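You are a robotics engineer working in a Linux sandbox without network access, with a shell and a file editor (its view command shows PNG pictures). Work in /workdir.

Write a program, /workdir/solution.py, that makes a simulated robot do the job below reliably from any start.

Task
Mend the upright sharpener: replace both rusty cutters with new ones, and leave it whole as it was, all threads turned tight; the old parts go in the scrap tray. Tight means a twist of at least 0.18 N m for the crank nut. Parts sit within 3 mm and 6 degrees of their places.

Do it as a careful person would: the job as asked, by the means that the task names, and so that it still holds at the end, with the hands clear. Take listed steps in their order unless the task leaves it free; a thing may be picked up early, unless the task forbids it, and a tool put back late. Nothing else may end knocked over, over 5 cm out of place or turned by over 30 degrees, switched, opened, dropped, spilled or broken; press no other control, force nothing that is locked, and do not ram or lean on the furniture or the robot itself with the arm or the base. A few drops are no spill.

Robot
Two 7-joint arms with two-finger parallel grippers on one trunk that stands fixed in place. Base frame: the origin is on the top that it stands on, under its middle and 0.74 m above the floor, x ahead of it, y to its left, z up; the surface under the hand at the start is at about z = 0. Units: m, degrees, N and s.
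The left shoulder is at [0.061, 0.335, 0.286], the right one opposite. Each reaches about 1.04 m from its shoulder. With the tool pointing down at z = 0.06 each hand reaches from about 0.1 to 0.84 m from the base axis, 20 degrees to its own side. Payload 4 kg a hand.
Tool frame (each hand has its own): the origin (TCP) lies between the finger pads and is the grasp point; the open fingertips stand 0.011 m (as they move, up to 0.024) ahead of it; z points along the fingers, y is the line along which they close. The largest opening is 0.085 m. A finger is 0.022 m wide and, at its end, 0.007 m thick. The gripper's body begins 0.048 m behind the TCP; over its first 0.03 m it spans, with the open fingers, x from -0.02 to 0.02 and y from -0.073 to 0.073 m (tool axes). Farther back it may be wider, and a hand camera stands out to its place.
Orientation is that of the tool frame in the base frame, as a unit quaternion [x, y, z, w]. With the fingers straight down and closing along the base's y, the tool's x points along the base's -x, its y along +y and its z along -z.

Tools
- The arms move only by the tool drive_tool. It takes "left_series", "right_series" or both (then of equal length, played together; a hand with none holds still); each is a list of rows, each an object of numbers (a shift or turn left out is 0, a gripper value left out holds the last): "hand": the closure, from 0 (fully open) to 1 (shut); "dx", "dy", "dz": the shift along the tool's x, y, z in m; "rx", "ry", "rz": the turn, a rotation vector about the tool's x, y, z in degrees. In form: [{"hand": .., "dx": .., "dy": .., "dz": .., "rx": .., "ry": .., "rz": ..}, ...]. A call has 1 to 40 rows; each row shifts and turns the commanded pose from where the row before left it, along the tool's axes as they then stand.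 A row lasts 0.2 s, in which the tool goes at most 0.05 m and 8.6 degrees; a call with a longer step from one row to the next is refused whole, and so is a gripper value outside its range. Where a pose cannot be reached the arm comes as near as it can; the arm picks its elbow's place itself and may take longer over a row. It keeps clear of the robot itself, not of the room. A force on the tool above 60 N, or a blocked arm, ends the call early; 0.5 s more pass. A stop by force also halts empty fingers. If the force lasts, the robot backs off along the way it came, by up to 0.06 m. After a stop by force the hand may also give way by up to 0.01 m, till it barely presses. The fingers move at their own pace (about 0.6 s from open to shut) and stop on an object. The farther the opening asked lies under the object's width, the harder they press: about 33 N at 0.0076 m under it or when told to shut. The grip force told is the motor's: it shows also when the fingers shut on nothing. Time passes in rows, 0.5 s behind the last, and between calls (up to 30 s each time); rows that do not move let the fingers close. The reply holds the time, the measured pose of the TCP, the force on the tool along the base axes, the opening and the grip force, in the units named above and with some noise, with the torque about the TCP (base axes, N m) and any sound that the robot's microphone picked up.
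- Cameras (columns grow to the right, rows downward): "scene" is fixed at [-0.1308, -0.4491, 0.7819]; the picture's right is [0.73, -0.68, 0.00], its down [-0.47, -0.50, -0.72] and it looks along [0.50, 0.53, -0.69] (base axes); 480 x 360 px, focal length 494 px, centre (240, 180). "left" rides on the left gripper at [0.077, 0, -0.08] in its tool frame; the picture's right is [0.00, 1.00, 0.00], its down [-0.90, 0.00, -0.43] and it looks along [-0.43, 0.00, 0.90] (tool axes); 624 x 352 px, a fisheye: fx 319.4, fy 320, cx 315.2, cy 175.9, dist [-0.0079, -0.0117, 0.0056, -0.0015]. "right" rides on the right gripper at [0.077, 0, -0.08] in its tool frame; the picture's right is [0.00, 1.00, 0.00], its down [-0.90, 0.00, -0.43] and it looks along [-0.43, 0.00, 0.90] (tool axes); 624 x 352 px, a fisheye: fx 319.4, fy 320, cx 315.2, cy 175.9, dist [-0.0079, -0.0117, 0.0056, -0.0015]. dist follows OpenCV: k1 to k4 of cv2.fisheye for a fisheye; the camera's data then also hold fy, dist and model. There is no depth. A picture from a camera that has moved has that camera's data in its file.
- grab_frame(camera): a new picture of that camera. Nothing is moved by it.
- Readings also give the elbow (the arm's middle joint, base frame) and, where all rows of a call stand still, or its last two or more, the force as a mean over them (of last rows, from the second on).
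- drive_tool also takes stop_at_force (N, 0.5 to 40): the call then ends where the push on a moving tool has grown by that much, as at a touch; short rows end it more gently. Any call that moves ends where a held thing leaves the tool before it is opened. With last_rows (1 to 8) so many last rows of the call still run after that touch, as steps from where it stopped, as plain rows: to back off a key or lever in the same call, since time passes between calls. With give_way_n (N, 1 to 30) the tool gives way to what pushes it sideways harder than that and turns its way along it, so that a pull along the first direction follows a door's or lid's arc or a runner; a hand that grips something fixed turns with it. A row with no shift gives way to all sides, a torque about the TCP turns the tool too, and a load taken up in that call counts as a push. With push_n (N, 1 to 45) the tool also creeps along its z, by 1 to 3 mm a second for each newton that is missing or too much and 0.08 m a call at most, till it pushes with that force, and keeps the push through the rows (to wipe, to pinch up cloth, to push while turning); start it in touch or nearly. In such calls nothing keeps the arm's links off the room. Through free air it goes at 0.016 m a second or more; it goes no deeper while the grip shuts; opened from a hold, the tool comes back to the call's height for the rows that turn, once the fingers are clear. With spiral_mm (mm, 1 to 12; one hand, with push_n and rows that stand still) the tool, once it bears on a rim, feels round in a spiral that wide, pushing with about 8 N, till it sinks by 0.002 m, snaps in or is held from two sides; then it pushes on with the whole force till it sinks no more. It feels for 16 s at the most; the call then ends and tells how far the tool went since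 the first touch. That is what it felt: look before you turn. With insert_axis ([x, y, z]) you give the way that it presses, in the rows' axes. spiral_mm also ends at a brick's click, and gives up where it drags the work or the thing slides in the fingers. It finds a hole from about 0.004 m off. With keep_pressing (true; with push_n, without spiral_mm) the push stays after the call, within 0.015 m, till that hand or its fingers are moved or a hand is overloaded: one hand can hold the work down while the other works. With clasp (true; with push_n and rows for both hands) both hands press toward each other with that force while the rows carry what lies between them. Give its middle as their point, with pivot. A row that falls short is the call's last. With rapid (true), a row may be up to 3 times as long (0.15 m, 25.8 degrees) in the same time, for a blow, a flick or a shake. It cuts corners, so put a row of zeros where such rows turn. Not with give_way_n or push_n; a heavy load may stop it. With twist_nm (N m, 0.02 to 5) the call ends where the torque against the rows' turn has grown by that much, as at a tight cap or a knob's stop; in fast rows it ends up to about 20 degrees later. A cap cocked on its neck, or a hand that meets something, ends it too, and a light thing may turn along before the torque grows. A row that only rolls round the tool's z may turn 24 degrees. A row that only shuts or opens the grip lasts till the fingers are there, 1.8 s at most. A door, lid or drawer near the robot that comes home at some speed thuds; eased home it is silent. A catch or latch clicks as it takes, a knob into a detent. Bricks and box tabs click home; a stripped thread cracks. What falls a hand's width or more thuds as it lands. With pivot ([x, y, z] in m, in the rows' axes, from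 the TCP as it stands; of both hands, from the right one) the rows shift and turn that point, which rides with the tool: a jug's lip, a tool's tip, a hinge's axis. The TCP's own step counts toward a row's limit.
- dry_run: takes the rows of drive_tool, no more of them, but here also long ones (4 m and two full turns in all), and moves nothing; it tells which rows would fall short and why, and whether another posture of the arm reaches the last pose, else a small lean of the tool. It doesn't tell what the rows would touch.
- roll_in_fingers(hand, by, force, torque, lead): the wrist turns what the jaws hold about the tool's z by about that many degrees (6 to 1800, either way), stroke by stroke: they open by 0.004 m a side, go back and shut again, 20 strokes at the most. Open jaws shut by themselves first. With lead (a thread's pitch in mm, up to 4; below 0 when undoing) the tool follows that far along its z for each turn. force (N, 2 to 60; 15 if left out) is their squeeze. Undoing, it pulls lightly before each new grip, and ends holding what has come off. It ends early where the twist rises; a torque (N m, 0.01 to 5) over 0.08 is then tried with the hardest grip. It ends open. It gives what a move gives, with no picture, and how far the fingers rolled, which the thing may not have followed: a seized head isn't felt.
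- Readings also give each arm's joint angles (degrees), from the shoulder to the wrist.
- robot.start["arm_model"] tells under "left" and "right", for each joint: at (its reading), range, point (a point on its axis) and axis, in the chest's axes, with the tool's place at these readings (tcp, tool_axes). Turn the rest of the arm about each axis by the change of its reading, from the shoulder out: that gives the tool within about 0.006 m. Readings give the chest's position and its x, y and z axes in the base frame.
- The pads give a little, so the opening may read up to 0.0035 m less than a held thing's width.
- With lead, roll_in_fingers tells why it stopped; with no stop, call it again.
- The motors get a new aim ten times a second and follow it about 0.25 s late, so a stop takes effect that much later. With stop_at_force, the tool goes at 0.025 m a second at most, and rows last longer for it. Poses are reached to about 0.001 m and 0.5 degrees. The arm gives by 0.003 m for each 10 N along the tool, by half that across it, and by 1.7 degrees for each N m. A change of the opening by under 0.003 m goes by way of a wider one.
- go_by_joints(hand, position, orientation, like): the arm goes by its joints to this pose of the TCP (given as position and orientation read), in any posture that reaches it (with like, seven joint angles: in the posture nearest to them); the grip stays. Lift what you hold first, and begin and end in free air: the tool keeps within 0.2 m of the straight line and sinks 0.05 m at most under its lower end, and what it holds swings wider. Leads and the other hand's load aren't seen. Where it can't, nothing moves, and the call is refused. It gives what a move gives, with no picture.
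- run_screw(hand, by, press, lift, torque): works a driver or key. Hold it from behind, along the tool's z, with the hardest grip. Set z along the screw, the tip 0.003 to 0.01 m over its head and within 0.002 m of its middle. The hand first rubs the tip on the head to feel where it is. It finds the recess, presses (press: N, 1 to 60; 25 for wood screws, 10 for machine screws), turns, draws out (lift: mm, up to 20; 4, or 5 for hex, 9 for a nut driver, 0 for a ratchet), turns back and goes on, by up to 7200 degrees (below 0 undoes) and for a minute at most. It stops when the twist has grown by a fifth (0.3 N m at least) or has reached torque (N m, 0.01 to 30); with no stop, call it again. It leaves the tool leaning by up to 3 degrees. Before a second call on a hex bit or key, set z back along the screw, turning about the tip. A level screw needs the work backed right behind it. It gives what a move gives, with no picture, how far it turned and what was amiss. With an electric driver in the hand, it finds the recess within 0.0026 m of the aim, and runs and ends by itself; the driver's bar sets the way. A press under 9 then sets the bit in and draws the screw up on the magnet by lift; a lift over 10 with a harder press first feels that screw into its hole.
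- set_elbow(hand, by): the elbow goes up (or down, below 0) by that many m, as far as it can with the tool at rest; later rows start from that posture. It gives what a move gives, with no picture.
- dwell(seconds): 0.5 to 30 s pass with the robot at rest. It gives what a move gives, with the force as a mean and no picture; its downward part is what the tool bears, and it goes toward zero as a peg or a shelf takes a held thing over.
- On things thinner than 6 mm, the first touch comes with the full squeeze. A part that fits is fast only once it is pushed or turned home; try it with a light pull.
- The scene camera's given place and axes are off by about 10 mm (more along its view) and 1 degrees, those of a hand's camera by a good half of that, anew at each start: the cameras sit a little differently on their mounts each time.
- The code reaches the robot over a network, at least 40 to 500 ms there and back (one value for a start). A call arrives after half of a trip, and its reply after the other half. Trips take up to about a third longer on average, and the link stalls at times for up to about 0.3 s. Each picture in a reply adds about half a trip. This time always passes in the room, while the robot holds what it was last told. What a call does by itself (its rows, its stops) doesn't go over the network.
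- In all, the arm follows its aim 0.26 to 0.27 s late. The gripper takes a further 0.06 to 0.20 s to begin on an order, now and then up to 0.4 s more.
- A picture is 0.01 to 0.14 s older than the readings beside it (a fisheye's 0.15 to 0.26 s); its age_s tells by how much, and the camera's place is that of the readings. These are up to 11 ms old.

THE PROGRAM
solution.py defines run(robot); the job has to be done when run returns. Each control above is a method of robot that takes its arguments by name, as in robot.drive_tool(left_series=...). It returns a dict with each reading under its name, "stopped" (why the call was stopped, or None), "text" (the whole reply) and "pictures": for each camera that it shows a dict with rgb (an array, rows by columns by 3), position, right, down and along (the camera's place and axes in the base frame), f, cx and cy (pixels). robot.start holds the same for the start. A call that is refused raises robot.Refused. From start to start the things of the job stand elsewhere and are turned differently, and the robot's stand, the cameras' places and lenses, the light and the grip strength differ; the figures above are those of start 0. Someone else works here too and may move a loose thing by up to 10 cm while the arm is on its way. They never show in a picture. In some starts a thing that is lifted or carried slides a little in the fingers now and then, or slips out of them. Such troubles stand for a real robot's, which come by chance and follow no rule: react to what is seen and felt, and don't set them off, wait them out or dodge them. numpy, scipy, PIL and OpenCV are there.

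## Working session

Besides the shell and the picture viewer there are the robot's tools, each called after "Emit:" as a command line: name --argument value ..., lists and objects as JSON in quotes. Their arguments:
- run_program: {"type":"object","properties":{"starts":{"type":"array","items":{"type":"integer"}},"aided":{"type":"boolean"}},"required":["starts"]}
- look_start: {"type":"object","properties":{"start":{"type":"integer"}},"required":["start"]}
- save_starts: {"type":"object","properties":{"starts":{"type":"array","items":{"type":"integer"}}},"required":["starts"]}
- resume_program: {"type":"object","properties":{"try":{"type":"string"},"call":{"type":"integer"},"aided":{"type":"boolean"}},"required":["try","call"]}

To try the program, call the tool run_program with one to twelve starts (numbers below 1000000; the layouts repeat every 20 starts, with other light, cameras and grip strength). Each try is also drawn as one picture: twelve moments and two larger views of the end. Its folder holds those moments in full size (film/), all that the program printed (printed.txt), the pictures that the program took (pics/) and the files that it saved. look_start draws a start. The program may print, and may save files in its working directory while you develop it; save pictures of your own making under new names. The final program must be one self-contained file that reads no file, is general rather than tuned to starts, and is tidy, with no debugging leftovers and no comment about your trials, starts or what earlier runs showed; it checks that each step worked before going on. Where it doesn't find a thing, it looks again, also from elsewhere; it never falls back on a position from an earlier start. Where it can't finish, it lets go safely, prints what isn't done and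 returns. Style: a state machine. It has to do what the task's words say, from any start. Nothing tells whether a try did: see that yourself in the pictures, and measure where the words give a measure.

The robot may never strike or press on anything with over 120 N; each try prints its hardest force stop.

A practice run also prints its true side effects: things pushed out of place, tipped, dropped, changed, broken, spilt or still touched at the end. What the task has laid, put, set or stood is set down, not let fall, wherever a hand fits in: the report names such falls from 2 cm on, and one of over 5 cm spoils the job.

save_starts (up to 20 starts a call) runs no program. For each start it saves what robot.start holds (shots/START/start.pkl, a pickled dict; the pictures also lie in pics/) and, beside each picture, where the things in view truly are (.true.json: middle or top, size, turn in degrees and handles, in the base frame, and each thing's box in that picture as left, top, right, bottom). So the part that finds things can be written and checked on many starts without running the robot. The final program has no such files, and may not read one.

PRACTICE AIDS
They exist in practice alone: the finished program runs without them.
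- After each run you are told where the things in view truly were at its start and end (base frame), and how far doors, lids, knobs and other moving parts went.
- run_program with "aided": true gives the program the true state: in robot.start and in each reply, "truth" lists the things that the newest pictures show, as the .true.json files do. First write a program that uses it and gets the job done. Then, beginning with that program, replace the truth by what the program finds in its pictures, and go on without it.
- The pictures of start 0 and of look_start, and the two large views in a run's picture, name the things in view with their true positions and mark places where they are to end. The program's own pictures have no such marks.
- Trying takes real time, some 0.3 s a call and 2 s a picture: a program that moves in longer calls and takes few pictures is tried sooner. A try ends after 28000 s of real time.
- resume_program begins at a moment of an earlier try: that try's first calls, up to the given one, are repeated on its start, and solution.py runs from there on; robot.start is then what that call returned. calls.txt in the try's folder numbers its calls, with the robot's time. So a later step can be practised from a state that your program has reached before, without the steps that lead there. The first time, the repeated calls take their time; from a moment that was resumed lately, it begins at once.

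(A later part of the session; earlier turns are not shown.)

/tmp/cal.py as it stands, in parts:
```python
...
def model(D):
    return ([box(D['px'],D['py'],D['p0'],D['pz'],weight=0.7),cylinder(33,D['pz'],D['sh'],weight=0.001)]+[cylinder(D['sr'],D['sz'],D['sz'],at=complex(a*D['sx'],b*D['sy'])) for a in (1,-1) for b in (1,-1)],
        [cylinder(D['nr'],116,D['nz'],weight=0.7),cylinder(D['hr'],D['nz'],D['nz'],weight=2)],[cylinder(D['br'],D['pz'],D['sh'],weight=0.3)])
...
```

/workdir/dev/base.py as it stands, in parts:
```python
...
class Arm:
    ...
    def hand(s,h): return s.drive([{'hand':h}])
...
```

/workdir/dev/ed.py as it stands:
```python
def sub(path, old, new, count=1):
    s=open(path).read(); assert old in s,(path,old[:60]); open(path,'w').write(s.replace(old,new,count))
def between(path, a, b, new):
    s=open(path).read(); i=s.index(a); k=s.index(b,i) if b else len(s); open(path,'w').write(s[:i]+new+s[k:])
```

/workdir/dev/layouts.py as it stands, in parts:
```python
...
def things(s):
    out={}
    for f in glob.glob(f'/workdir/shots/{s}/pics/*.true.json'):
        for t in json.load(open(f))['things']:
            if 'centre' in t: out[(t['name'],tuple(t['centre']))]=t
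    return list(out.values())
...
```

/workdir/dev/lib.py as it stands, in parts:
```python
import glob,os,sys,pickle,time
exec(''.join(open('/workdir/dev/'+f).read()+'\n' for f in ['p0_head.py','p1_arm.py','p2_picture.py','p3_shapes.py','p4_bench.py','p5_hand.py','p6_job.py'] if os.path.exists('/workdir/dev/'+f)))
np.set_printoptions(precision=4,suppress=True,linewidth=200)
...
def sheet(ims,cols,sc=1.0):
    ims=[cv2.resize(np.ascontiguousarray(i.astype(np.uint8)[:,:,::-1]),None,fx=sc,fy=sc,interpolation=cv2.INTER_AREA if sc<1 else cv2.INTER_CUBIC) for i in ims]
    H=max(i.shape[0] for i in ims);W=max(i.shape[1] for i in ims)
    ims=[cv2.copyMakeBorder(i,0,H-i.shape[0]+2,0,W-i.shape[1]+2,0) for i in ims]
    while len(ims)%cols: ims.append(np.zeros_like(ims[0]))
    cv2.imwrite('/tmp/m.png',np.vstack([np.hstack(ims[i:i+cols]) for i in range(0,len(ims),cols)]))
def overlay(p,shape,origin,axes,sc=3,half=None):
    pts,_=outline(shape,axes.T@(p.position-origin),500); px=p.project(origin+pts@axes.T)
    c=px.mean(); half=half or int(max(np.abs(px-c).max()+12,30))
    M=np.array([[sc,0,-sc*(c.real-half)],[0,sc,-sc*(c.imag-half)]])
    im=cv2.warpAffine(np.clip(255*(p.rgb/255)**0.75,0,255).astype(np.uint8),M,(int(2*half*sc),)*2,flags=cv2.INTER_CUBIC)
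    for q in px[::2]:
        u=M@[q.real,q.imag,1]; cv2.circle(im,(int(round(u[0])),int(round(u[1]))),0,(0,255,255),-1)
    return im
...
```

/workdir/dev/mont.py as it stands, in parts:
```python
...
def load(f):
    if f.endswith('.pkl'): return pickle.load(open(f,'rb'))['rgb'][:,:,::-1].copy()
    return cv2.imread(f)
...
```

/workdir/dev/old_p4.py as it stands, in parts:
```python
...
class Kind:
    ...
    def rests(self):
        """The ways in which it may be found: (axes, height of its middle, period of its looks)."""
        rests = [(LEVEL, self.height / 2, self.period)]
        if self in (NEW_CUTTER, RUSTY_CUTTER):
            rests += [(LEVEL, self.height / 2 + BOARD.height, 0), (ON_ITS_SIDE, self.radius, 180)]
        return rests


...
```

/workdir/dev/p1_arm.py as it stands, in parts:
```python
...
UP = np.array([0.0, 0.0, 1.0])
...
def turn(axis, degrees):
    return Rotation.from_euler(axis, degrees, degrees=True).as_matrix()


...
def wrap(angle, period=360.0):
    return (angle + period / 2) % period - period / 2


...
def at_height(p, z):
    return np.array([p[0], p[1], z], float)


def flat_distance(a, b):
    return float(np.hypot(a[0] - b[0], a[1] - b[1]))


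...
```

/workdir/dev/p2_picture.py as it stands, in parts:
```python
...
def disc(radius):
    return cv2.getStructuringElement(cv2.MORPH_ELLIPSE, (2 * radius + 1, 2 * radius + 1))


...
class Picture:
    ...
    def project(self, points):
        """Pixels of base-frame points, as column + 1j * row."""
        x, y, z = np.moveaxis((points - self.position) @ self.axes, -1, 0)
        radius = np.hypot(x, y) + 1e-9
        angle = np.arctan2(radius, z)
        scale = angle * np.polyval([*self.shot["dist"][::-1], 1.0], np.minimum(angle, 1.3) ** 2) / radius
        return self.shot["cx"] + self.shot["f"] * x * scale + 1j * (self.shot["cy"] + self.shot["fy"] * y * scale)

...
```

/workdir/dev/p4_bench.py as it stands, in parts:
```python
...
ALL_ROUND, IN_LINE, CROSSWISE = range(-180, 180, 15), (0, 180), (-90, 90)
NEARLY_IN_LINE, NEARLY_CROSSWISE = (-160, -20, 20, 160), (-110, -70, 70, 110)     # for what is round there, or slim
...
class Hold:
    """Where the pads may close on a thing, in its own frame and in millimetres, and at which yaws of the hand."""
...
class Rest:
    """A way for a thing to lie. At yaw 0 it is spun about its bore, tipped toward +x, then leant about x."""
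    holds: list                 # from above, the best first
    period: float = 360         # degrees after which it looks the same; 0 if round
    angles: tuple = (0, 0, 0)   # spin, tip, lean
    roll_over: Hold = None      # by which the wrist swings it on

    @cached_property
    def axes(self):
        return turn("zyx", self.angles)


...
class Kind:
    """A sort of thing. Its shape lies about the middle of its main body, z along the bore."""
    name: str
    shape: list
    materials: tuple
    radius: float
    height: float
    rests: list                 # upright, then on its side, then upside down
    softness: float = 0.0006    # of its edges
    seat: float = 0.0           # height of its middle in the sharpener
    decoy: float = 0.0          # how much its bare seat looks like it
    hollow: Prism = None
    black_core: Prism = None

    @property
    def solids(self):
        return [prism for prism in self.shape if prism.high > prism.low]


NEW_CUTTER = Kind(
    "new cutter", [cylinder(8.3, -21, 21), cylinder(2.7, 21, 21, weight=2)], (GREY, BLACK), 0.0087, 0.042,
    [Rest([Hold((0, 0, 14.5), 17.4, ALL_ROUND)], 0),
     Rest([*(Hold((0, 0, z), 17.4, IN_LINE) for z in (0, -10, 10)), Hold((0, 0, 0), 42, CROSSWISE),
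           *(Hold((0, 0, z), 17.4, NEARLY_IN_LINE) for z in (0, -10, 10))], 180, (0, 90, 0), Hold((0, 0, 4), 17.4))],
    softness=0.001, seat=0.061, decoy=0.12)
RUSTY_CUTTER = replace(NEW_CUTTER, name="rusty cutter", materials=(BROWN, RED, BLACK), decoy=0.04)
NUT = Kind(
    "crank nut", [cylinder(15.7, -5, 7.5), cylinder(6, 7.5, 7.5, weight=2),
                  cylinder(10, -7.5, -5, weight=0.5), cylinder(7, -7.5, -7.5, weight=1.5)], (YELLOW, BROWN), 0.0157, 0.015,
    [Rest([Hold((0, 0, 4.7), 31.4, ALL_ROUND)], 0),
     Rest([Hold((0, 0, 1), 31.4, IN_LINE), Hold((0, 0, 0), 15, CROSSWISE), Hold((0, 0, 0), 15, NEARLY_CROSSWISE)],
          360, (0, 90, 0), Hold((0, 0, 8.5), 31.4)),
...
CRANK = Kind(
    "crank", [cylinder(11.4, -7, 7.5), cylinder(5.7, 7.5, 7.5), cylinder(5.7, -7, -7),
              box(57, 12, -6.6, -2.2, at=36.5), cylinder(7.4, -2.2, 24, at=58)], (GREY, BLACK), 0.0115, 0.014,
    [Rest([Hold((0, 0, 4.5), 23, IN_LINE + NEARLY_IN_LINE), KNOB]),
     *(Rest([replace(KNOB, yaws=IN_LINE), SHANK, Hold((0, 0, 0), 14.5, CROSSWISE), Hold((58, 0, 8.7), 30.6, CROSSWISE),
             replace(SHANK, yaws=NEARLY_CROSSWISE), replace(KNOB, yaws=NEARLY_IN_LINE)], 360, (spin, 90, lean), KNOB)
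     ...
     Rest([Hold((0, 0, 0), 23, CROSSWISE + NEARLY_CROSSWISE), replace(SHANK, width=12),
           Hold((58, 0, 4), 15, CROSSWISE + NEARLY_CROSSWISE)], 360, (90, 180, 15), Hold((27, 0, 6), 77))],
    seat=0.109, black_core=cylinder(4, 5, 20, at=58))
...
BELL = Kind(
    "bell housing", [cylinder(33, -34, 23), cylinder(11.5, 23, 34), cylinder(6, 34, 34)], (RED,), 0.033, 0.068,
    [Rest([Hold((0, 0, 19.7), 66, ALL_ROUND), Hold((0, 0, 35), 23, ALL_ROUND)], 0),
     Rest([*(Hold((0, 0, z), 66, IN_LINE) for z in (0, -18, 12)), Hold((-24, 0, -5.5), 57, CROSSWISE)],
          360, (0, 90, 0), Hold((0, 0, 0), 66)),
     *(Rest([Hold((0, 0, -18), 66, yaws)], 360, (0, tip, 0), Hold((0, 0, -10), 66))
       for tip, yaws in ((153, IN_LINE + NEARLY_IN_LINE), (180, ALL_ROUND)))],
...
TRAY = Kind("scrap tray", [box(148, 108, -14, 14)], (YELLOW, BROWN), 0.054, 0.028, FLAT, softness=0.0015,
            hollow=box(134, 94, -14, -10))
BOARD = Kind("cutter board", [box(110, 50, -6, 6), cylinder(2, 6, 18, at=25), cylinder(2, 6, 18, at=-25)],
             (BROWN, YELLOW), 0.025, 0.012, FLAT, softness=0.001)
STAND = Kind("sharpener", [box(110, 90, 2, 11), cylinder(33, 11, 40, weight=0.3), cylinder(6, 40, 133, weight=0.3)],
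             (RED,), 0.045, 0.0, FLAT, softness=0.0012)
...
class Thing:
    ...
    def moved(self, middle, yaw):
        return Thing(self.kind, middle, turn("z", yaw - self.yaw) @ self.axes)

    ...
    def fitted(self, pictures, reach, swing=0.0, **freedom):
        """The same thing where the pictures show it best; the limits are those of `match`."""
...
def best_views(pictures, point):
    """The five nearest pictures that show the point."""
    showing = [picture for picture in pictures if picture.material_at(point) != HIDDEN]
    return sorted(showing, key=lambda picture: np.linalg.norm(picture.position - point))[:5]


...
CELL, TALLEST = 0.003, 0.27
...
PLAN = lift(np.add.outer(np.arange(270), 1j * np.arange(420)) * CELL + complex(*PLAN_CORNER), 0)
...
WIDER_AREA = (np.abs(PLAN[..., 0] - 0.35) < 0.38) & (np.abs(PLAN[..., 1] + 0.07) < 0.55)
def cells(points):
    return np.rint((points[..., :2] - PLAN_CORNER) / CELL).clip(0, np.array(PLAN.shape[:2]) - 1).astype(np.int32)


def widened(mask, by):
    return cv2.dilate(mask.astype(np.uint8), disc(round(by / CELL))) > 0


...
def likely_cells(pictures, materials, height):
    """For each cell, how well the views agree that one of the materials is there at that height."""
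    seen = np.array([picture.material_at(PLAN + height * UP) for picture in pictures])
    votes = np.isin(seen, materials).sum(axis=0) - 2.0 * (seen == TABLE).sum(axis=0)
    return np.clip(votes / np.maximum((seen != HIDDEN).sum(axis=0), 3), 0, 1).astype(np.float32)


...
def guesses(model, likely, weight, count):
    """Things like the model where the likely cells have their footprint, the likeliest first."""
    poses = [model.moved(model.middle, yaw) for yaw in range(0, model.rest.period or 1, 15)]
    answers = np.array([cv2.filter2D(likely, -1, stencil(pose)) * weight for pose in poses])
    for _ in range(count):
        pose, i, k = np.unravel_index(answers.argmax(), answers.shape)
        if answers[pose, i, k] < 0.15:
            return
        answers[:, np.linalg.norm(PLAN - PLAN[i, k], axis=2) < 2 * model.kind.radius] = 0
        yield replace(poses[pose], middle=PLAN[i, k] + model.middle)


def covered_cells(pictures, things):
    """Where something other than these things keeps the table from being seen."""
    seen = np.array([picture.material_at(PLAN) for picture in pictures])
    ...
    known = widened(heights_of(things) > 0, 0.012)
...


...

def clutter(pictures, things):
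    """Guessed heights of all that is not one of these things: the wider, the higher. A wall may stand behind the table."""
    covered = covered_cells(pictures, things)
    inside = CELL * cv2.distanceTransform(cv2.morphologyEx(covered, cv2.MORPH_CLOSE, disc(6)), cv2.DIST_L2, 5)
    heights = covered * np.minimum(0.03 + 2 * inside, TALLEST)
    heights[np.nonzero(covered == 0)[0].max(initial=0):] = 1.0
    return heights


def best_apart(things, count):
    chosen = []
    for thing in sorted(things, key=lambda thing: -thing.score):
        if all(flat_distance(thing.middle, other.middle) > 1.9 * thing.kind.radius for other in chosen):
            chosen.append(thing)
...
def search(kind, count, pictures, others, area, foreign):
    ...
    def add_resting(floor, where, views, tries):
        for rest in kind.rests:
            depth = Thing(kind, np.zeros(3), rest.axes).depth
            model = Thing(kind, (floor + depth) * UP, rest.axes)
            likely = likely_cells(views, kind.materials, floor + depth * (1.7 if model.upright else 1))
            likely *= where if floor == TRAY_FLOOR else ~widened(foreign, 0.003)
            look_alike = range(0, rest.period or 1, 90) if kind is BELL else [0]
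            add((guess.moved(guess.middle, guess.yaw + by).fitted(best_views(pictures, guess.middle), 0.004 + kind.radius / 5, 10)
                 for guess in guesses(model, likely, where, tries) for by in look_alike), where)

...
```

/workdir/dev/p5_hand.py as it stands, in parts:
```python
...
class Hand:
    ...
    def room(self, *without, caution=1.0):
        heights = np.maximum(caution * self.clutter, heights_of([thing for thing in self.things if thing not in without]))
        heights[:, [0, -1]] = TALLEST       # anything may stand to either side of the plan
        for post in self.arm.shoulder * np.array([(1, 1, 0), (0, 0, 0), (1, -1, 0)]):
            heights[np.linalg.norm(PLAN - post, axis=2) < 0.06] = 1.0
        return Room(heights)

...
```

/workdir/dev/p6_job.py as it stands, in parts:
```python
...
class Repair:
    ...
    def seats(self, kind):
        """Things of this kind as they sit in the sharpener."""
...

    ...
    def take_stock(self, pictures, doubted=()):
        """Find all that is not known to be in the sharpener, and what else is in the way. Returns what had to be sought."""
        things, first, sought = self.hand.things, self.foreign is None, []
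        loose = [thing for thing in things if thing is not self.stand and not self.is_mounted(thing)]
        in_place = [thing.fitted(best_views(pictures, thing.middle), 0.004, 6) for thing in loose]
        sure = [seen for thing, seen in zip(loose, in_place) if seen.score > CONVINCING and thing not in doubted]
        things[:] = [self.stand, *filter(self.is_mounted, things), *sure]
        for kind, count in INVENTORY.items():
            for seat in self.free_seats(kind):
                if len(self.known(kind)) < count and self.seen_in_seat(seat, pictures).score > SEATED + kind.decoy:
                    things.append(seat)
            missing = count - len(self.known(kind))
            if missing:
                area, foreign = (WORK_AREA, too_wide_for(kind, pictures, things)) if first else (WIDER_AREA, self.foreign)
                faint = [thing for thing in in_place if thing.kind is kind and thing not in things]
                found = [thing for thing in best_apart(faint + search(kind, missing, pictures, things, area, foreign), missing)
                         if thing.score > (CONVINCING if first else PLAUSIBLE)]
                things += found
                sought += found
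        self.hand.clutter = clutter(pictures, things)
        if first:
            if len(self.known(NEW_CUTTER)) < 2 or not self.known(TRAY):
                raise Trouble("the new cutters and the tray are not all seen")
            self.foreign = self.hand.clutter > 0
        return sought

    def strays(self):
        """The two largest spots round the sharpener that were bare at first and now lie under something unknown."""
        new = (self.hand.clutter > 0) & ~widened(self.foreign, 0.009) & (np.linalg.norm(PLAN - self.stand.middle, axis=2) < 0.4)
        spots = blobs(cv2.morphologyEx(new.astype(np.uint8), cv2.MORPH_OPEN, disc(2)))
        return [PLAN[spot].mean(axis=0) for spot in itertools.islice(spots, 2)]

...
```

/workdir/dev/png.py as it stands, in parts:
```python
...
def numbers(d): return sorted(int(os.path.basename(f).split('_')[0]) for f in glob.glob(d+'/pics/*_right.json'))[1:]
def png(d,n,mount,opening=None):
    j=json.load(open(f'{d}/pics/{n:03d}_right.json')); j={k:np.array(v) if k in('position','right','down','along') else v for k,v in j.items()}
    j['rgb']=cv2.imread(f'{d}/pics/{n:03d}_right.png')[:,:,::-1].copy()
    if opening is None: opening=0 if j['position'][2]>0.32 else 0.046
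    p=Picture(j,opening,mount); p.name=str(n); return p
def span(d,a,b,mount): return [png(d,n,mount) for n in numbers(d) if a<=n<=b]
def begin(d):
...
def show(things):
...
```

View /tmp/m.png

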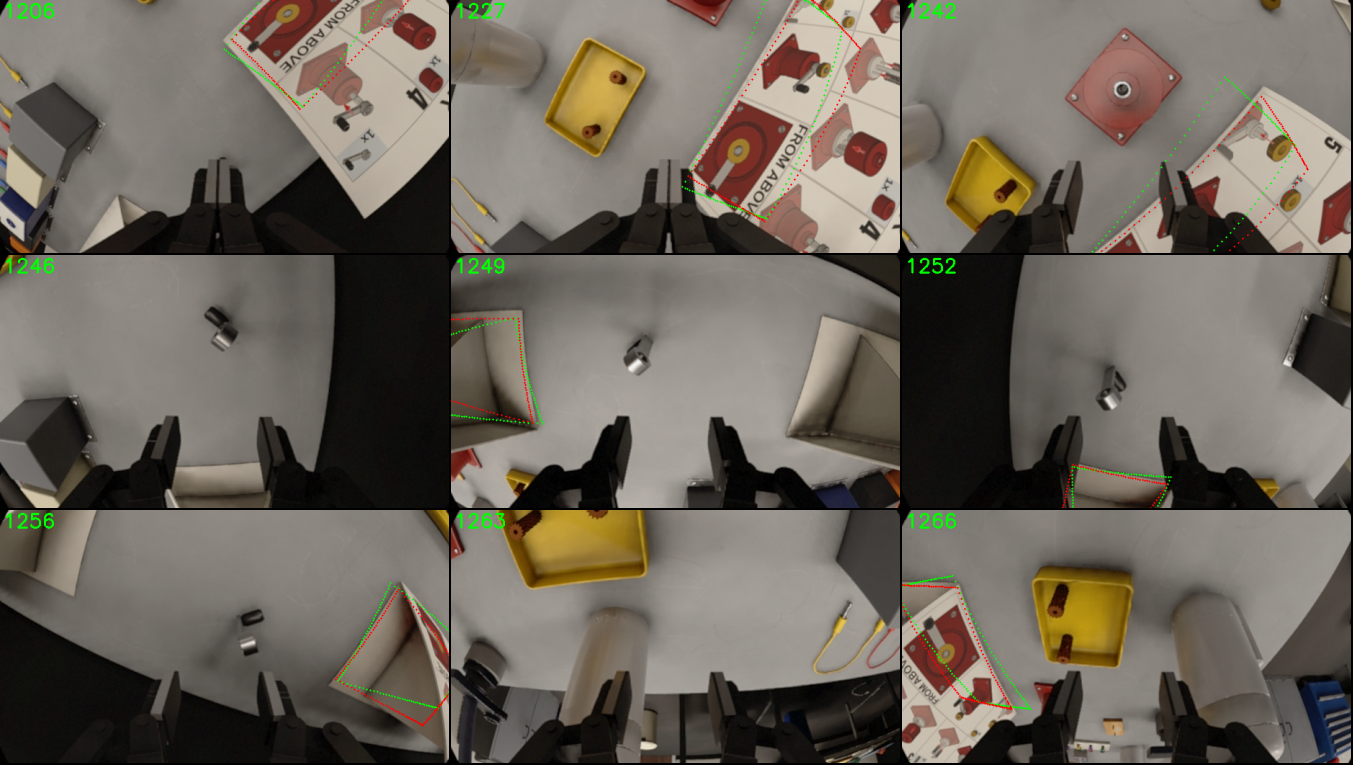

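```bash
cd /workdir/dev; cat > /tmp/lf.py <<'E'
exec(open('png.py').read())
d='../runs/034_start229'
m,_=pickle.load(open('/tmp/m229.pkl','rb'))
ims=[]
N=list(map(int,sys.argv[1:])) or [n for n in numbers(d) if np.linalg.norm(np.array(json.load(open(f'{d}/pics/{n:03d}_right.json'))['position'])-(.28,-.07,.269))<0.006][:12]
for n in N:
    q=png(d,n,m); im=(255*(q.rgb/255)**0.7).astype(np.uint8); cv2.putText(im,str(n),(4,24),0,.9,(0,255,0),2)
    for (c,y,col) in (((0.475,-0.164),-84,(0,255,0)),((0.505,-0.156),-93,(255,0,0))):
        t=np.linspace(-1,1,40); L,W=0.21,0.096
        pts=np.vstack([np.c_[t*L,t*0+s*W,t*0] for s in(1,-1)]+[np.c_[t*0+s*L,t*W,t*0] for s in(1,-1)])@turn('z',y).T+[*c,0]
        for p in q.project(pts): cv2.circle(im,(int(p.real),int(p.imag)),2,col,-1)
    ims.append(im)
sheet(ims,3,0.6); print([n for n in numbers(d) if n<400])
E
python3 /tmp/lf.py
```

```text
[8, 12, 15, 19, 22, 26, 30, 34, 37, 41, 45, 48, 52, 124, 139, 153, 158, 161, 164, 167, 171, 180, 187, 197, 205, 209, 212, 228, 232, 245, 249, 252, 255, 272, 275, 289, 293, 296, 299, 302, 305, 308, 324, 327, 340, 343, 346, 349, 352, 356, 359, 362, 365, 368, 371, 374, 378, 381, 384, 387, 390, 394]
```

View /tmp/m.png

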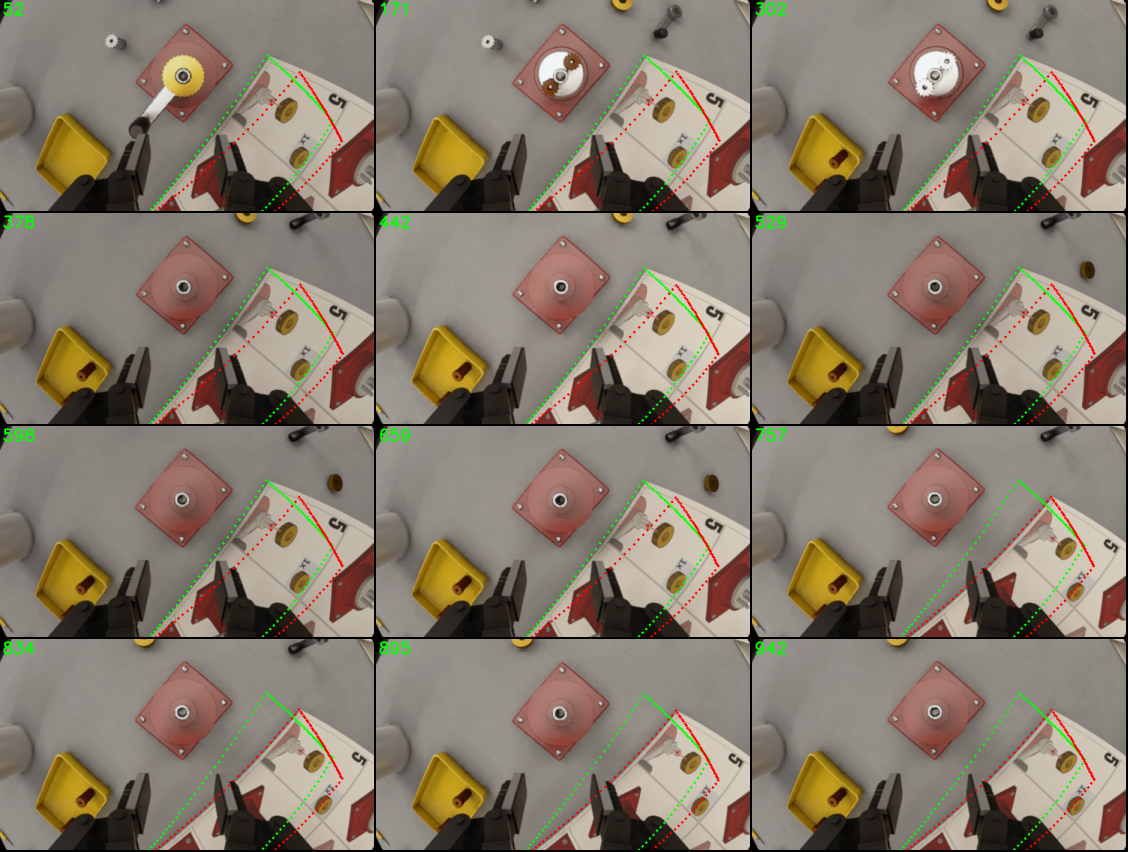

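```bash
cd /workdir/dev; python3 /tmp/lf.py 662 666 669 672 675 680 683 692 700 703 714 720
```

```text
[8, 12, 15, 19, 22, 26, 30, 34, 37, 41, 45, 48, 52, 124, 139, 153, 158, 161, 164, 167, 171, 180, 187, 197, 205, 209, 212, 228, 232, 245, 249, 252, 255, 272, 275, 289, 293, 296, 299, 302, 305, 308, 324, 327, 340, 343, 346, 349, 352, 356, 359, 362, 365, 368, 371, 374, 378, 381, 384, 387, 390, 394]
```

View /tmp/m.png

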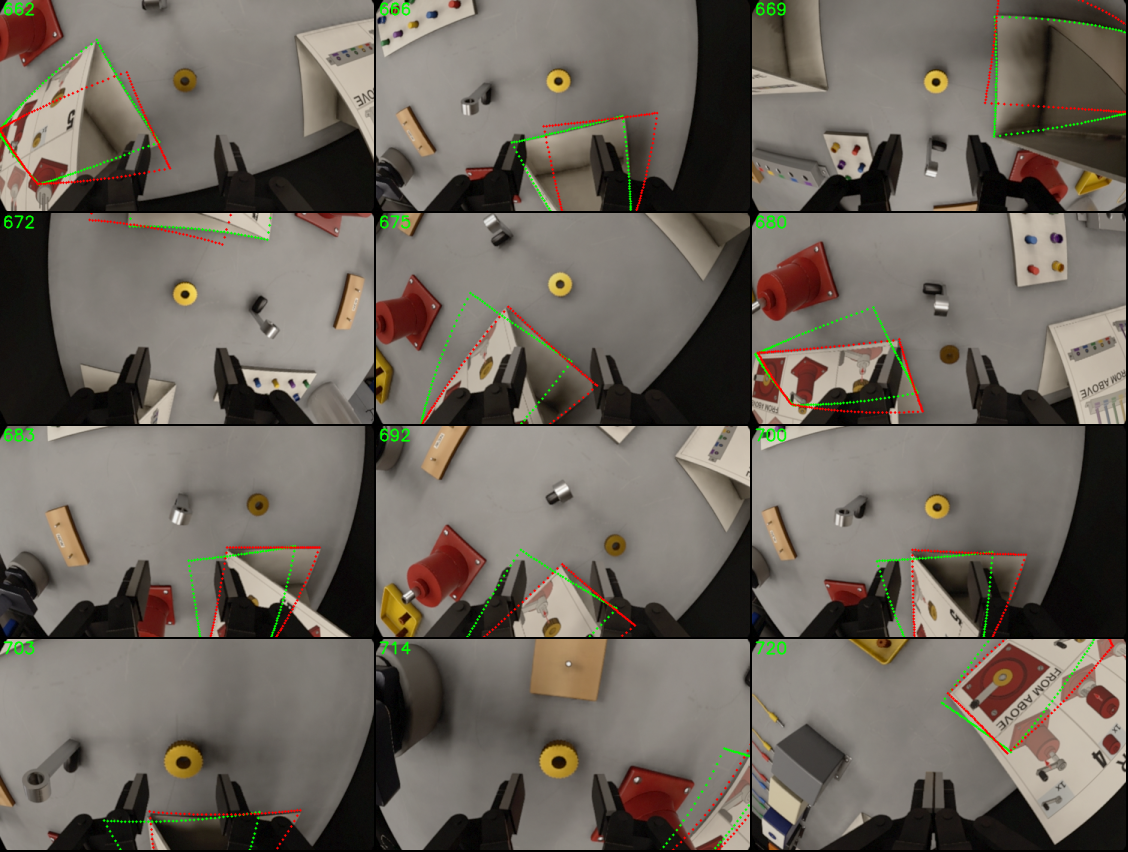

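```bash
cd /workdir/dev; ls -lat tests | head -20; cat ed.py; cat drops.py; echo ----; cat x6.py; echo ---; cat x5.py; python3 -c "
import pickle; c=pickle.load(open('cases.pkl','rb')); print(len(c)); print(c[0] if isinstance(c,list) else list(c.items())[0])" | cut -c1-800; nproc; ls -t /tmp/*.py | head -20
```

```text
total 76
drwxr-xr-x 4 agent agent 4096 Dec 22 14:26 ..
drwxr-xr-x 2 agent agent 4096 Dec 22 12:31 .
-rw-r--r-- 1 agent agent  678 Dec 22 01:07 t9.py
-rw-r--r-- 1 agent agent  588 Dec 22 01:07 t8.py
-rw-r--r-- 1 agent agent 1507 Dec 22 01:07 t7.py
-rw-r--r-- 1 agent agent 1034 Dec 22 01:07 t6.py
-rw-r--r-- 1 agent agent  352 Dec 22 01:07 t5.py
-rw-r--r-- 1 agent agent  669 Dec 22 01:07 t4.py
-rw-r--r-- 1 agent agent  788 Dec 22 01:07 t3.py
-rw-r--r-- 1 agent agent 1020 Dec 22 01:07 t2.py
-rw-r--r-- 1 agent agent  986 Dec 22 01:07 t16.py
-rw-r--r-- 1 agent agent  656 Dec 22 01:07 t15.py
-rw-r--r-- 1 agent agent  549 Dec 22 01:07 t14.py
-rw-r--r-- 1 agent agent  876 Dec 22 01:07 t13.py
-rw-r--r-- 1 agent agent  769 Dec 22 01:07 t12.py
-rw-r--r-- 1 agent agent 1365 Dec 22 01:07 t11.py
-rw-r--r-- 1 agent agent  546 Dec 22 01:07 t10.py
-rw-r--r-- 1 agent agent  522 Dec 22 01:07 t1.py
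-rw-r--r-- 1 agent agent 1152 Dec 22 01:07 t.py
def sub(path, old, new, count=1):
    s=open(path).read(); assert old in s,(path,old[:60]); open(path,'w').write(s.replace(old,new,count))
def between(path, a, b, new):
    s=open(path).read(); i=s.index(a); k=s.index(b,i) if b else len(s); open(path,'w').write(s[:i]+new+s[k:])

# practice drops: let go of the load in mid-travel
MAX_TROUBLES=DEV.get('troubles',7)
_drive=Arm.drive
_D=dict(rng=None,carry=0,last=None)
def _dd(self,rows,**o):
    R=_S['repair']; load=R.hand.load
    if _D['rng'] is None:
        _D['rng']=np.random.default_rng(int(1e4*abs(self.robot.start['right_position'][0]))+DEV.get('seed',0))
        _D['which']=set(_D['rng'].choice(DEV.get('among',11),DEV.get('drops',3),replace=False)); _w('drops at carries',_D['which'])
    if load and not o and len(rows)>=4 and max(abs(r.get('dx',0))+abs(r.get('dy',0)) for r in rows)>0.004 and _D['last'] is not load.thing:
        _D['last']=load.thing; _D['carry']+=1
        if _D['carry']-1 in _D['which']:
            i=int(_D['rng'].integers(0,len(rows)-2)); rows=list(rows); rows[i]=dict(rows[i],hand=closure(load.grip.width+0.012))
            _w('PRACTICE DROP',load.name,'row',i,'of',len(rows)); _drive(self,rows); return _drive(self,[{'hand':1.0}])
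    return _drive(self,rows,**o)
Arm.drive=_dd
----

# practice: in the whole job, let parts fall on or beside the parked ones
MAX_TROUBLES=DEV.get('troubles',12)
_travel=Hand.travel; _X=dict(todo=None,busy=False)
def _tr(self,goal,opening=None):
    R=_S['repair']
    if _X['todo'] is None:
        key=int(1e4*abs(self.robot.start['right_position'][0])); _X['rng']=np.random.default_rng(key+DEV.get('seed',0))
        K={'n':NEW_CUTTER,'r':RUSTY_CUTTER,'b':BELL,'c':CRANK,'u':NUT}
        _X['todo']=[(K[a],K[b]) for a,b in DEV['plans'][key%len(DEV['plans'])].split()]
    rng=_X['rng']
    for kind,host in _X['todo'][:1]:
        hosts=[t for t in R.known(host) if not R.is_mounted(t)] if R.stand else []
        if self.load and self.load.thing.kind is kind and hosts and self.load.grip.pitch!=STEEP and (kind in (RUSTY_CUTTER,NEW_CUTTER) or len(R.mounted(NEW_CUTTER))==2):
            h=hosts[0]; _X['todo'].pop(0)
            for _ in range(300):
                off=(kind.radius+0.037 if host is BELL else 0.008)*heading(rng.uniform(0,360)); yaw=rng.uniform(-180,180)
                site=self.load.thing.moved(at_height(h.centre+off,self.load.thing.depth+0.034),yaw)
                if self.ease(self.room(),self.load.grip,site.middle,yaw,load=self.load)[0]>0: break
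            else: continue
            pose=self.load.grip.on(site); _travel(self,pose); self.glide(pose); _w('PRACTICE DROP',kind.name); print('drop',kind.name,'on',host.name); g,self.load=self.load.grip,None
            self.arm.set_opening(g.opening); self.glide(self.arm.aim.raised(0.04)); raise Trouble('practice')
    return _travel(self,goal,opening)
Hand.travel=_tr
---

# resume: take the knowledge of an earlier try and go on with a recovery
def _find(self):
    d=DEV['dir']; K=pickle.load(open(f"{d}/k_{DEV['k']:03d}.pkl",'rb')); KINDS={k.name:k for k in (NEW_CUTTER,RUSTY_CUTTER,NUT,CRANK,BELL,TRAY,BOARD,STAND)}
    self.hand.things[:]=[Thing(KINDS[n],m,a) for n,m,a in K['things']]; self.stand=self.hand.things[0]; self.crank_yaw=DEV.get('crank',-90)
    self.hand.mount[:]=K['mount']; self.hand.clutter=K['clutter'].astype(np.float32); self.foreign=pickle.load(open(f'{d}/k_013.pkl','rb'))['clutter']>0
    raise Trouble('resumed',State[DEV['state']])
Repair.find_sharpener=_find
_run=run
def run(robot):
    class Rb:
        def __getattr__(s,n): return getattr(robot,n)
    rb=Rb(); st=pickle.load(open('/workdir/shots/0/start.pkl','rb')); rb.start={**{k:st[k] for k in ('arm_model','chest position')},**robot.start}; _run(rb)
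96
('/workdir/runs/021_start11', 14, 26, 'crank nut', [{'name': 'crank nut', 'centre': [0.166, -0.018, 0.008], 'size': [0.032, 0.032, 0.015], 'yaw': 78.0, 'tilt': 0, 'foot_top_z': [0.0, 0.015]}])
2
/tmp/lf.py
/tmp/bellview.py
/tmp/t36.py
/tmp/t35.py
/tmp/t34.py
/tmp/t33.py
/tmp/t32.py
/tmp/t31.py
/tmp/t30.py
/tmp/t28.py
/tmp/t29.py
/tmp/t27.py
/tmp/t26.py
/tmp/t25.py
/tmp/t24.py
/tmp/t23.py
/tmp/t22.py
/tmp/t21.py
/tmp/t20.py
/tmp/t19.py
```

```bash
cd /workdir/dev; mkdir -p old/src_final_1; cp p?_*.py old/src_final_1/; grep -l cases.pkl /tmp/*.py tests/*.py; cat $(grep -l cases.pkl /tmp/t*.py | xargs ls -t | head -1); python3 - <<'E'
exec(open('ed.py').read())
sub('p4_bench.py','''           Hold((58, 0, 4), 15, CROSSWISE + NEARLY_CROSSWISE)], 360, (90, 180, 15), Hold((27, 0, 6), 77))],''','''           Hold((58, 0, 4), 15, CROSSWISE + NEARLY_CROSSWISE)], 360, (90, 180, 15), Hold((27, 0, 6), 77)),
     Rest([Hold((0, 0, 0), 23, IN_LINE), Hold((0, 0, 0), 14.5, CROSSWISE)], 360, (0, 90, 0), Hold((0, 0, 8.7), 23))],''')
sub('p4_bench.py','# upright, then on its side, then upside down','# upright, then on its side, then any other way')
E
cat > /tmp/t40.py <<'E'
exec(open('png.py').read())
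d='../runs/034_start229'
R=begin(d); m=R.hand.mount
base=[t for t in R.hand.things if t.kind in (STAND,BELL,TRAY,BOARD)]+R.seats(NEW_CUTTER)+[Thing(RUSTY_CUTTER,np.array(p),np.eye(3)) for p in ((0.246,-0.358,0.025),(0.244,-0.272,0.025))]
ims=[]
for a,b,nut in ((340,378,(.2745,.07)),(340,394,(.2745,.07)),(492,529,(.456,.133)),(492,545,(.456,.133)),(855,895,(.165,-.023)),(1206,1242,(.348,.167)),(1206,1256,(.348,.167))):
    R.hand.things[:]=base+[Thing(NUT,np.array([*nut,.0075]),np.eye(3))]
    P=span(d,a,b,m); t0=time.time(); s=R.take_stock(P); print(a,b,len(P),'%.0fs'%(time.time()-t0)); show(s); print('   strays',R.strays())
    for t in s:
        if t.kind is CRANK: ims+=[cv2.resize(overlay(p,t.kind.shape,t.middle,t.axes),(220,220)) for p in best_views(P,t.middle)[:3]]
sheet(ims,6)
E
python3 /tmp/t40.py
```

```text
/tmp/t26.py
/tmp/t29.py
exec(open('/workdir/dev/tl.py').read())
def centre(t): return t.place(np.array([0.0275,0,0.0085])) if t.kind is CRANK else t.middle
def tilt(t): return math.degrees(math.acos(np.clip(t.axes[2,2],-1,1)))
cases=pickle.load(open('/workdir/dev/cases.pkl','rb'))[int(sys.argv[1])::int(sys.argv[2])]
for d,a,k,name,T in cases:
    if len(sys.argv)>3 and not any(x in d+str(k)+name for x in sys.argv[3:]): continue
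    R=repair(d,k); P=pics(d,a,k,R.hand.mount); K=KINDS[name]; T=[t for t in T if t['centre'][2]<0.055]
    if not T: continue
    others=[t for t in R.hand.things if t.kind is not K or R.is_mounted(t)]
    t0=time.time(); CERTAIN=0.45; F=search(K,len(T)+1,P,others,WIDER_AREA,R.foreign); out=[]
    for f in F:
        t=min(T,key=lambda t:np.linalg.norm(centre(f)-t['centre'])); e=1000*np.linalg.norm(centre(f)-t['centre'])
        dt=abs(tilt(f)-t['tilt']); dt=min(dt,abs(180-tilt(f)-t['tilt'])) if 'cutter' in name else dt
        out.append('%.2f'%f.score+(' ok' if e<4 and dt<10 else ' off%.0f/%.0f'%(e,dt) if e<25 else ' X(%.2f,%.2f)'%tuple(f.middle[:2])))
    print(d[14:],k,name[:9],'|',', '.join(out),'%.0fs'%(time.time()-t0),flush=True)
340 378 13 16s
   crank         [0.3504 0.1425 0.0654] y71 r4 0.27
   strays [array([ 0.6543, -0.141 ,  0.    ]), array([ 0.0533, -0.3816,  0.    ])]
340 394 18 17s
   strays [array([0.3503, 0.1326, 0.    ]), array([ 0.6543, -0.141 ,  0.    ])]
492 529 13 14s
   strays [array([0.351 , 0.1337, 0.    ]), array([ 0.1795, -0.4142,  0.    ])]
492 545 18 19s
   strays [array([ 0.2025, -0.4142,  0.    ]), array([0.3507, 0.1318, 0.    ])]
855 895 13 18s
   strays [array([ 0.6505, -0.137 ,  0.    ]), array([ 0.0499, -0.3824,  0.    ])]
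1206 1242 13 13s
   crank         [ 0.5464 -0.5707  0.0099] y155 r2 0.22
   strays [array([ 0.6505, -0.137 ,  0.    ]), array([ 0.1808, -0.4141,  0.    ])]
1206 1256 17 16s
   strays [array([ 0.6505, -0.137 ,  0.    ]), array([ 0.1808, -0.4141,  0.    ])]
```

View /tmp/m.png

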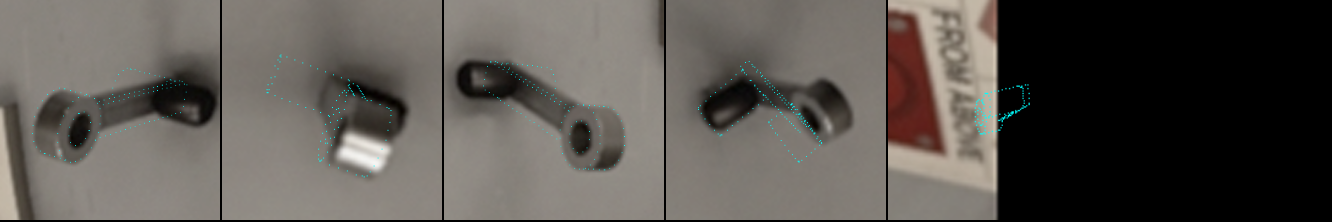

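```bash
cd /workdir/dev; cat > /tmp/t41.py <<'E'
exec(open('png.py').read())
d='../runs/034_start229'
m,cl=pickle.load(open('/tmp/m229.pkl','rb')); foreign=cl>0
rest=CRANK.rests[4]; depth=Thing(CRANK,np.zeros(3),rest.axes).depth; model=Thing(CRANK,depth*UP,rest.axes)
ims=[]
for a,b,xy in ((340,378,(.3504,.1425)),(340,394,(.3504,.1425)),(492,529,(.3504,.1425)),(492,545,(.3504,.1425)),(855,895,(.312,-.481)),(1206,1242,(.553,-.539)),(1206,1256,(.553,-.539))):
    P=span(d,a,b,m); mid=np.array([*xy,depth]); V=best_views(P,mid)
    t=max((model.moved(mid,y).fitted(V,0.012,10) for y in range(0,360,20)),key=lambda t:t.score); show([t]); 
    u=t.fitted(V,0.002,3,tilt=4,rise=0.002); print('     tilted',u.middle,round(u.score,2),u.axes[2])
    for z in (depth,0.0075):
        likely=likely_cells(P,CRANK.materials,z)*~widened(foreign,0.003)
        print('     z%.3f'%z,[(i,np.round(1000*(g.middle-t.middle)[:2]),round(wrap(g.yaw-t.yaw))) for i,g in enumerate(guesses(model,likely,WIDER_AREA,12)) if flat_distance(g.middle,t.middle)<0.03])
        c=cells(t.middle); ims.append(cv2.resize(np.dstack([255*likely[c[0]-15:c[0]+16,c[1]-15:c[1]+16]]*3),(160,160),interpolation=0))
    ims+=[cv2.resize(overlay(p,t.kind.shape,t.middle,t.axes),(160,160)) for p in V[:2]]
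sheet(ims,8)
E
python3 /tmp/t41.py
```

```text
   crank         [0.3503 0.1425 0.0654] y-108 r4 0.40
     tilted [0.3497 0.1413 0.0672] 0.46 [-0.9999  0.0065 -0.0082]
     z0.065 [(0, array([-2., -7.]), -177), (5, array([10., 14.]), -12)]
     z0.007 [(0, array([ 4., -4.]), -12), (1, array([-11., -22.]), 138)]
   crank         [0.3493 0.1409 0.0654] y-107 r4 0.39
     tilted [0.3493 0.1409 0.0667] 0.41 [-1.      0.0019 -0.0037]
     z0.065 [(0, array([ 5., -3.]), -88)]
     z0.007 [(0, array([ 5., -3.]), -13), (1, array([-10., -21.]), 137)]
   crank         [0.35   0.1419 0.0654] y-109 r4 0.42
     tilted [0.3497 0.1411 0.0672] 0.47 [-0.9999  0.0064 -0.0083]
     z0.065 [(0, array([ 7., -4.]), -86), (10, array([-14.,   8.]), 79)]
     z0.007 [(0, array([ 4., -4.]), -11), (2, array([-11., -22.]), 139)]
   crank         [0.3492 0.141  0.0654] y-107 r4 0.41
     tilted [0.3492 0.141  0.0665] 0.42 [-1.  0.  0.]
     z0.065 [(1, array([ 5., -3.]), -88)]
     z0.007 [(0, array([ 5., -3.]), -13), (1, array([-10., -21.]), 137)]
   crank         [ 0.3107 -0.4786  0.0654] y-148 r4 0.33
     tilted [ 0.3104 -0.4781  0.0659] 0.34 [-0.9998  0.0141 -0.0118]
     z0.065 [(0, array([1., 5.]), 43), (4, array([-14., -13.]), 178)]
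     z0.007 [(0, array([-11., -25.]), -92), (1, array([4., 5.]), -17), (5, array([-23.,  -4.]), 88)]
   crank         [ 0.5541 -0.5413  0.0654] y135 r4 0.46
     tilted [ 0.5544 -0.5432  0.0627] 0.47 [-1.     -0.0021  0.002 ]
     z0.065 []
     z0.007 [(2, array([1., 4.]), -15), (3, array([-14.,  22.]), -165)]
   crank         [ 0.5532 -0.5392  0.0654] y135 r4 0.36
     tilted [ 0.5532 -0.5394  0.0666] 0.37 [-1.     -0.0041  0.0041]
     z0.065 [(0, array([5., 5.]), 90), (11, array([-13., -10.]), -105)]
     z0.007 [(0, array([ 2., -1.]), 0), (1, array([-16.,  14.]), -165)]
```

View /tmp/m.png

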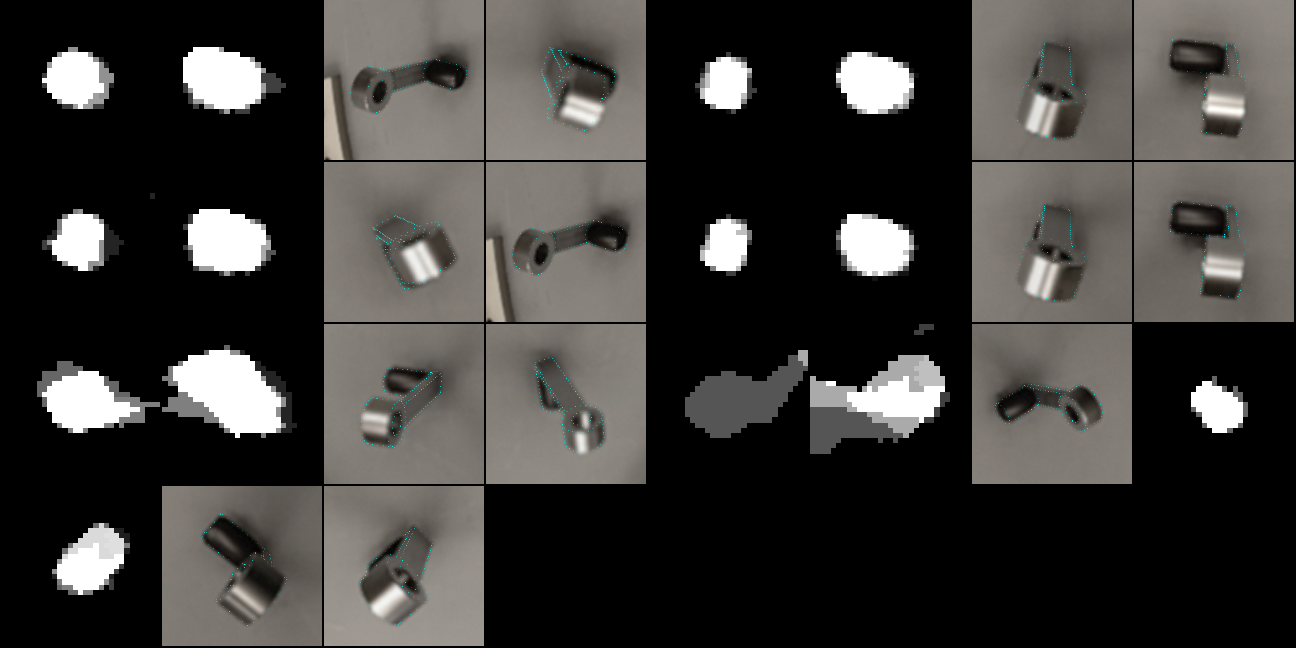

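```bash
cd /workdir/dev; python3 - <<'E'
exec(open('ed.py').read())
sub('p4_bench.py','''    roll_over: Hold = None      # by which the wrist swings it on
''','''    roll_over: Hold = None      # by which the wrist swings it on
    look_alike: tuple = (0,)    # turns that its footprint does not tell apart
''')
sub('p4_bench.py','''     Rest([Hold((0, 0, 0), 23, IN_LINE), Hold((0, 0, 0), 14.5, CROSSWISE)], 360, (0, 90, 0), Hold((0, 0, 8.7), 23))],''',
'''     Rest([Hold((0, 0, 0), 23, IN_LINE), Hold((0, 0, 0), 14.5, CROSSWISE)],
          360, (0, 90, 0), Hold((0, 0, 8.7), 23), (-20, 0, 20))],''')
sub('p4_bench.py','''          360, (0, 90, 0), Hold((0, 0, 0), 66)),
     *(Rest([Hold((0, 0, -18), 66, yaws)], 360, (0, tip, 0), Hold((0, 0, -10), 66))''','''          360, (0, 90, 0), Hold((0, 0, 0), 66), IN_LINE + CROSSWISE),
     *(Rest([Hold((0, 0, -18), 66, yaws)], 360, (0, tip, 0), Hold((0, 0, -10), 66), IN_LINE + CROSSWISE)''')
sub('p4_bench.py','''floor + depth * (1.7 if model.upright else 1))''','''floor + (1.7 * depth if model.upright else min(depth, kind.radius)))''')
sub('p4_bench.py','''            look_alike = range(0, rest.period or 1, 90) if kind is BELL else [0]
''','')
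sub('p4_bench.py','for by in look_alike)','for by in rest.look_alike)')
between('p4_bench.py','def clutter(','    heights[np.nonzero','''def clutter(pictures, things):
    """Guessed heights of all that is not one of these things: the wider, the higher.

    A very wide thing may be a card that leans back, high right up to its ends. A wall may stand behind the table.
    """
    covered = covered_cells(pictures, things)
    closed = cv2.morphologyEx(covered, cv2.MORPH_CLOSE, disc(6))
    inside = CELL * cv2.distanceTransform(closed, cv2.DIST_L2, 5)
    card = closed * widened(inside > 0.07, 0.11)
    run = np.cumsum(card, axis=0, dtype=np.float32)
    behind_front = CELL * cv2.dilate(run - np.maximum.accumulate(run * (card == 0)), np.ones((1, 17)))
    heights = covered * np.minimum(0.03 + 2 * np.maximum(inside, card * behind_front), TALLEST)
''')
sub('p6_job.py','''                things += found
''','''                for thing, before in zip(found, faint):
                    if thing.rest is before.rest and not thing.rest.period:
                        thing.axes = before.axes        # a round thing's heading cannot be seen
                things += found
''')
sub('p6_job.py','''        new = (self.hand.clutter > 0) & ~widened(self.foreign, 0.009) & (np.linalg.norm(PLAN - self.stand.middle, axis=2) < 0.4)
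''','''        around = cells_near(self.stand.middle, 0.4) & ~cells_near(self.arm.shoulder, 0.17)
        new = (self.hand.clutter > 0) & ~widened(self.foreign, 0.009) & around
''')
sub('p4_bench.py','''def widened(''','''def cells_near(point, reach):
    return np.linalg.norm(PLAN - at_height(point, 0), axis=2) < reach


def widened(''')
sub('p4_bench.py','answers[:, np.linalg.norm(PLAN - PLAN[i, k], axis=2) < 2 * model.kind.radius] = 0','answers[:, cells_near(PLAN[i, k], 2 * model.kind.radius)] = 0')
sub('p5_hand.py','heights[np.linalg.norm(PLAN - post, axis=2) < 0.06] = 1.0','heights[cells_near(post, 0.06)] = 1.0')
E
cat > /tmp/t42.py <<'E'
exec(open('png.py').read())
D=sorted(glob.glob('../runs/033_*')+glob.glob('../runs/034_*'))[int(sys.argv[1])::2]
for d in D:
    R=begin(d); P=[png(d,n,R.hand.mount) for n in numbers(d)[:13]]
    covered=covered_cells(P,R.hand.things)
    pickle.dump(dict(things=[(t.kind.name,t.middle,t.axes) for t in R.hand.things],mount=R.hand.mount,clutter=R.hand.clutter,covered=covered),open(d+'/k_013.pkl','wb'))
E
(python3 /tmp/t42.py 0 & python3 /tmp/t42.py 1; wait); python3 /tmp/t40.py
```

```text
340 378 13 21s
   crank         [0.3503 0.1426 0.0654] y-108 r4 0.41
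   strays [array([ 0.6543, -0.141 ,  0.    ])]
340 394 18 18s
   crank         [0.3494 0.1409 0.0654] y-107 r4 0.39
   strays [array([ 0.6543, -0.141 ,  0.    ])]
492 529 13 15s
   crank         [0.349  0.1386 0.0678] y71 r4 0.27
   strays [array([0.5181, 0.1128, 0.    ]), array([ 0.642, -0.165,  0.   ])]
492 545 18 17s
   crank         [0.3492 0.141  0.0654] y-107 r4 0.41
   strays [array([ 0.2322, -0.4138,  0.    ]), array([ 0.642, -0.165,  0.   ])]
855 895 13 21s
   crank         [ 0.3103 -0.4783  0.0659] y-149 r4 0.28
   strays [array([ 0.6505, -0.137 ,  0.    ])]
1206 1242 13 7s
   crank         [ 0.5541 -0.5412  0.0654] y135 r4 0.46
   strays [array([ 0.6505, -0.137 ,  0.    ])]
1206 1256 17 18s
   crank         [ 0.5532 -0.5391  0.0654] y135 r4 0.36
   strays [array([ 0.6505, -0.137 ,  0.    ]), array([0.5455, 0.0762, 0.    ])]
```

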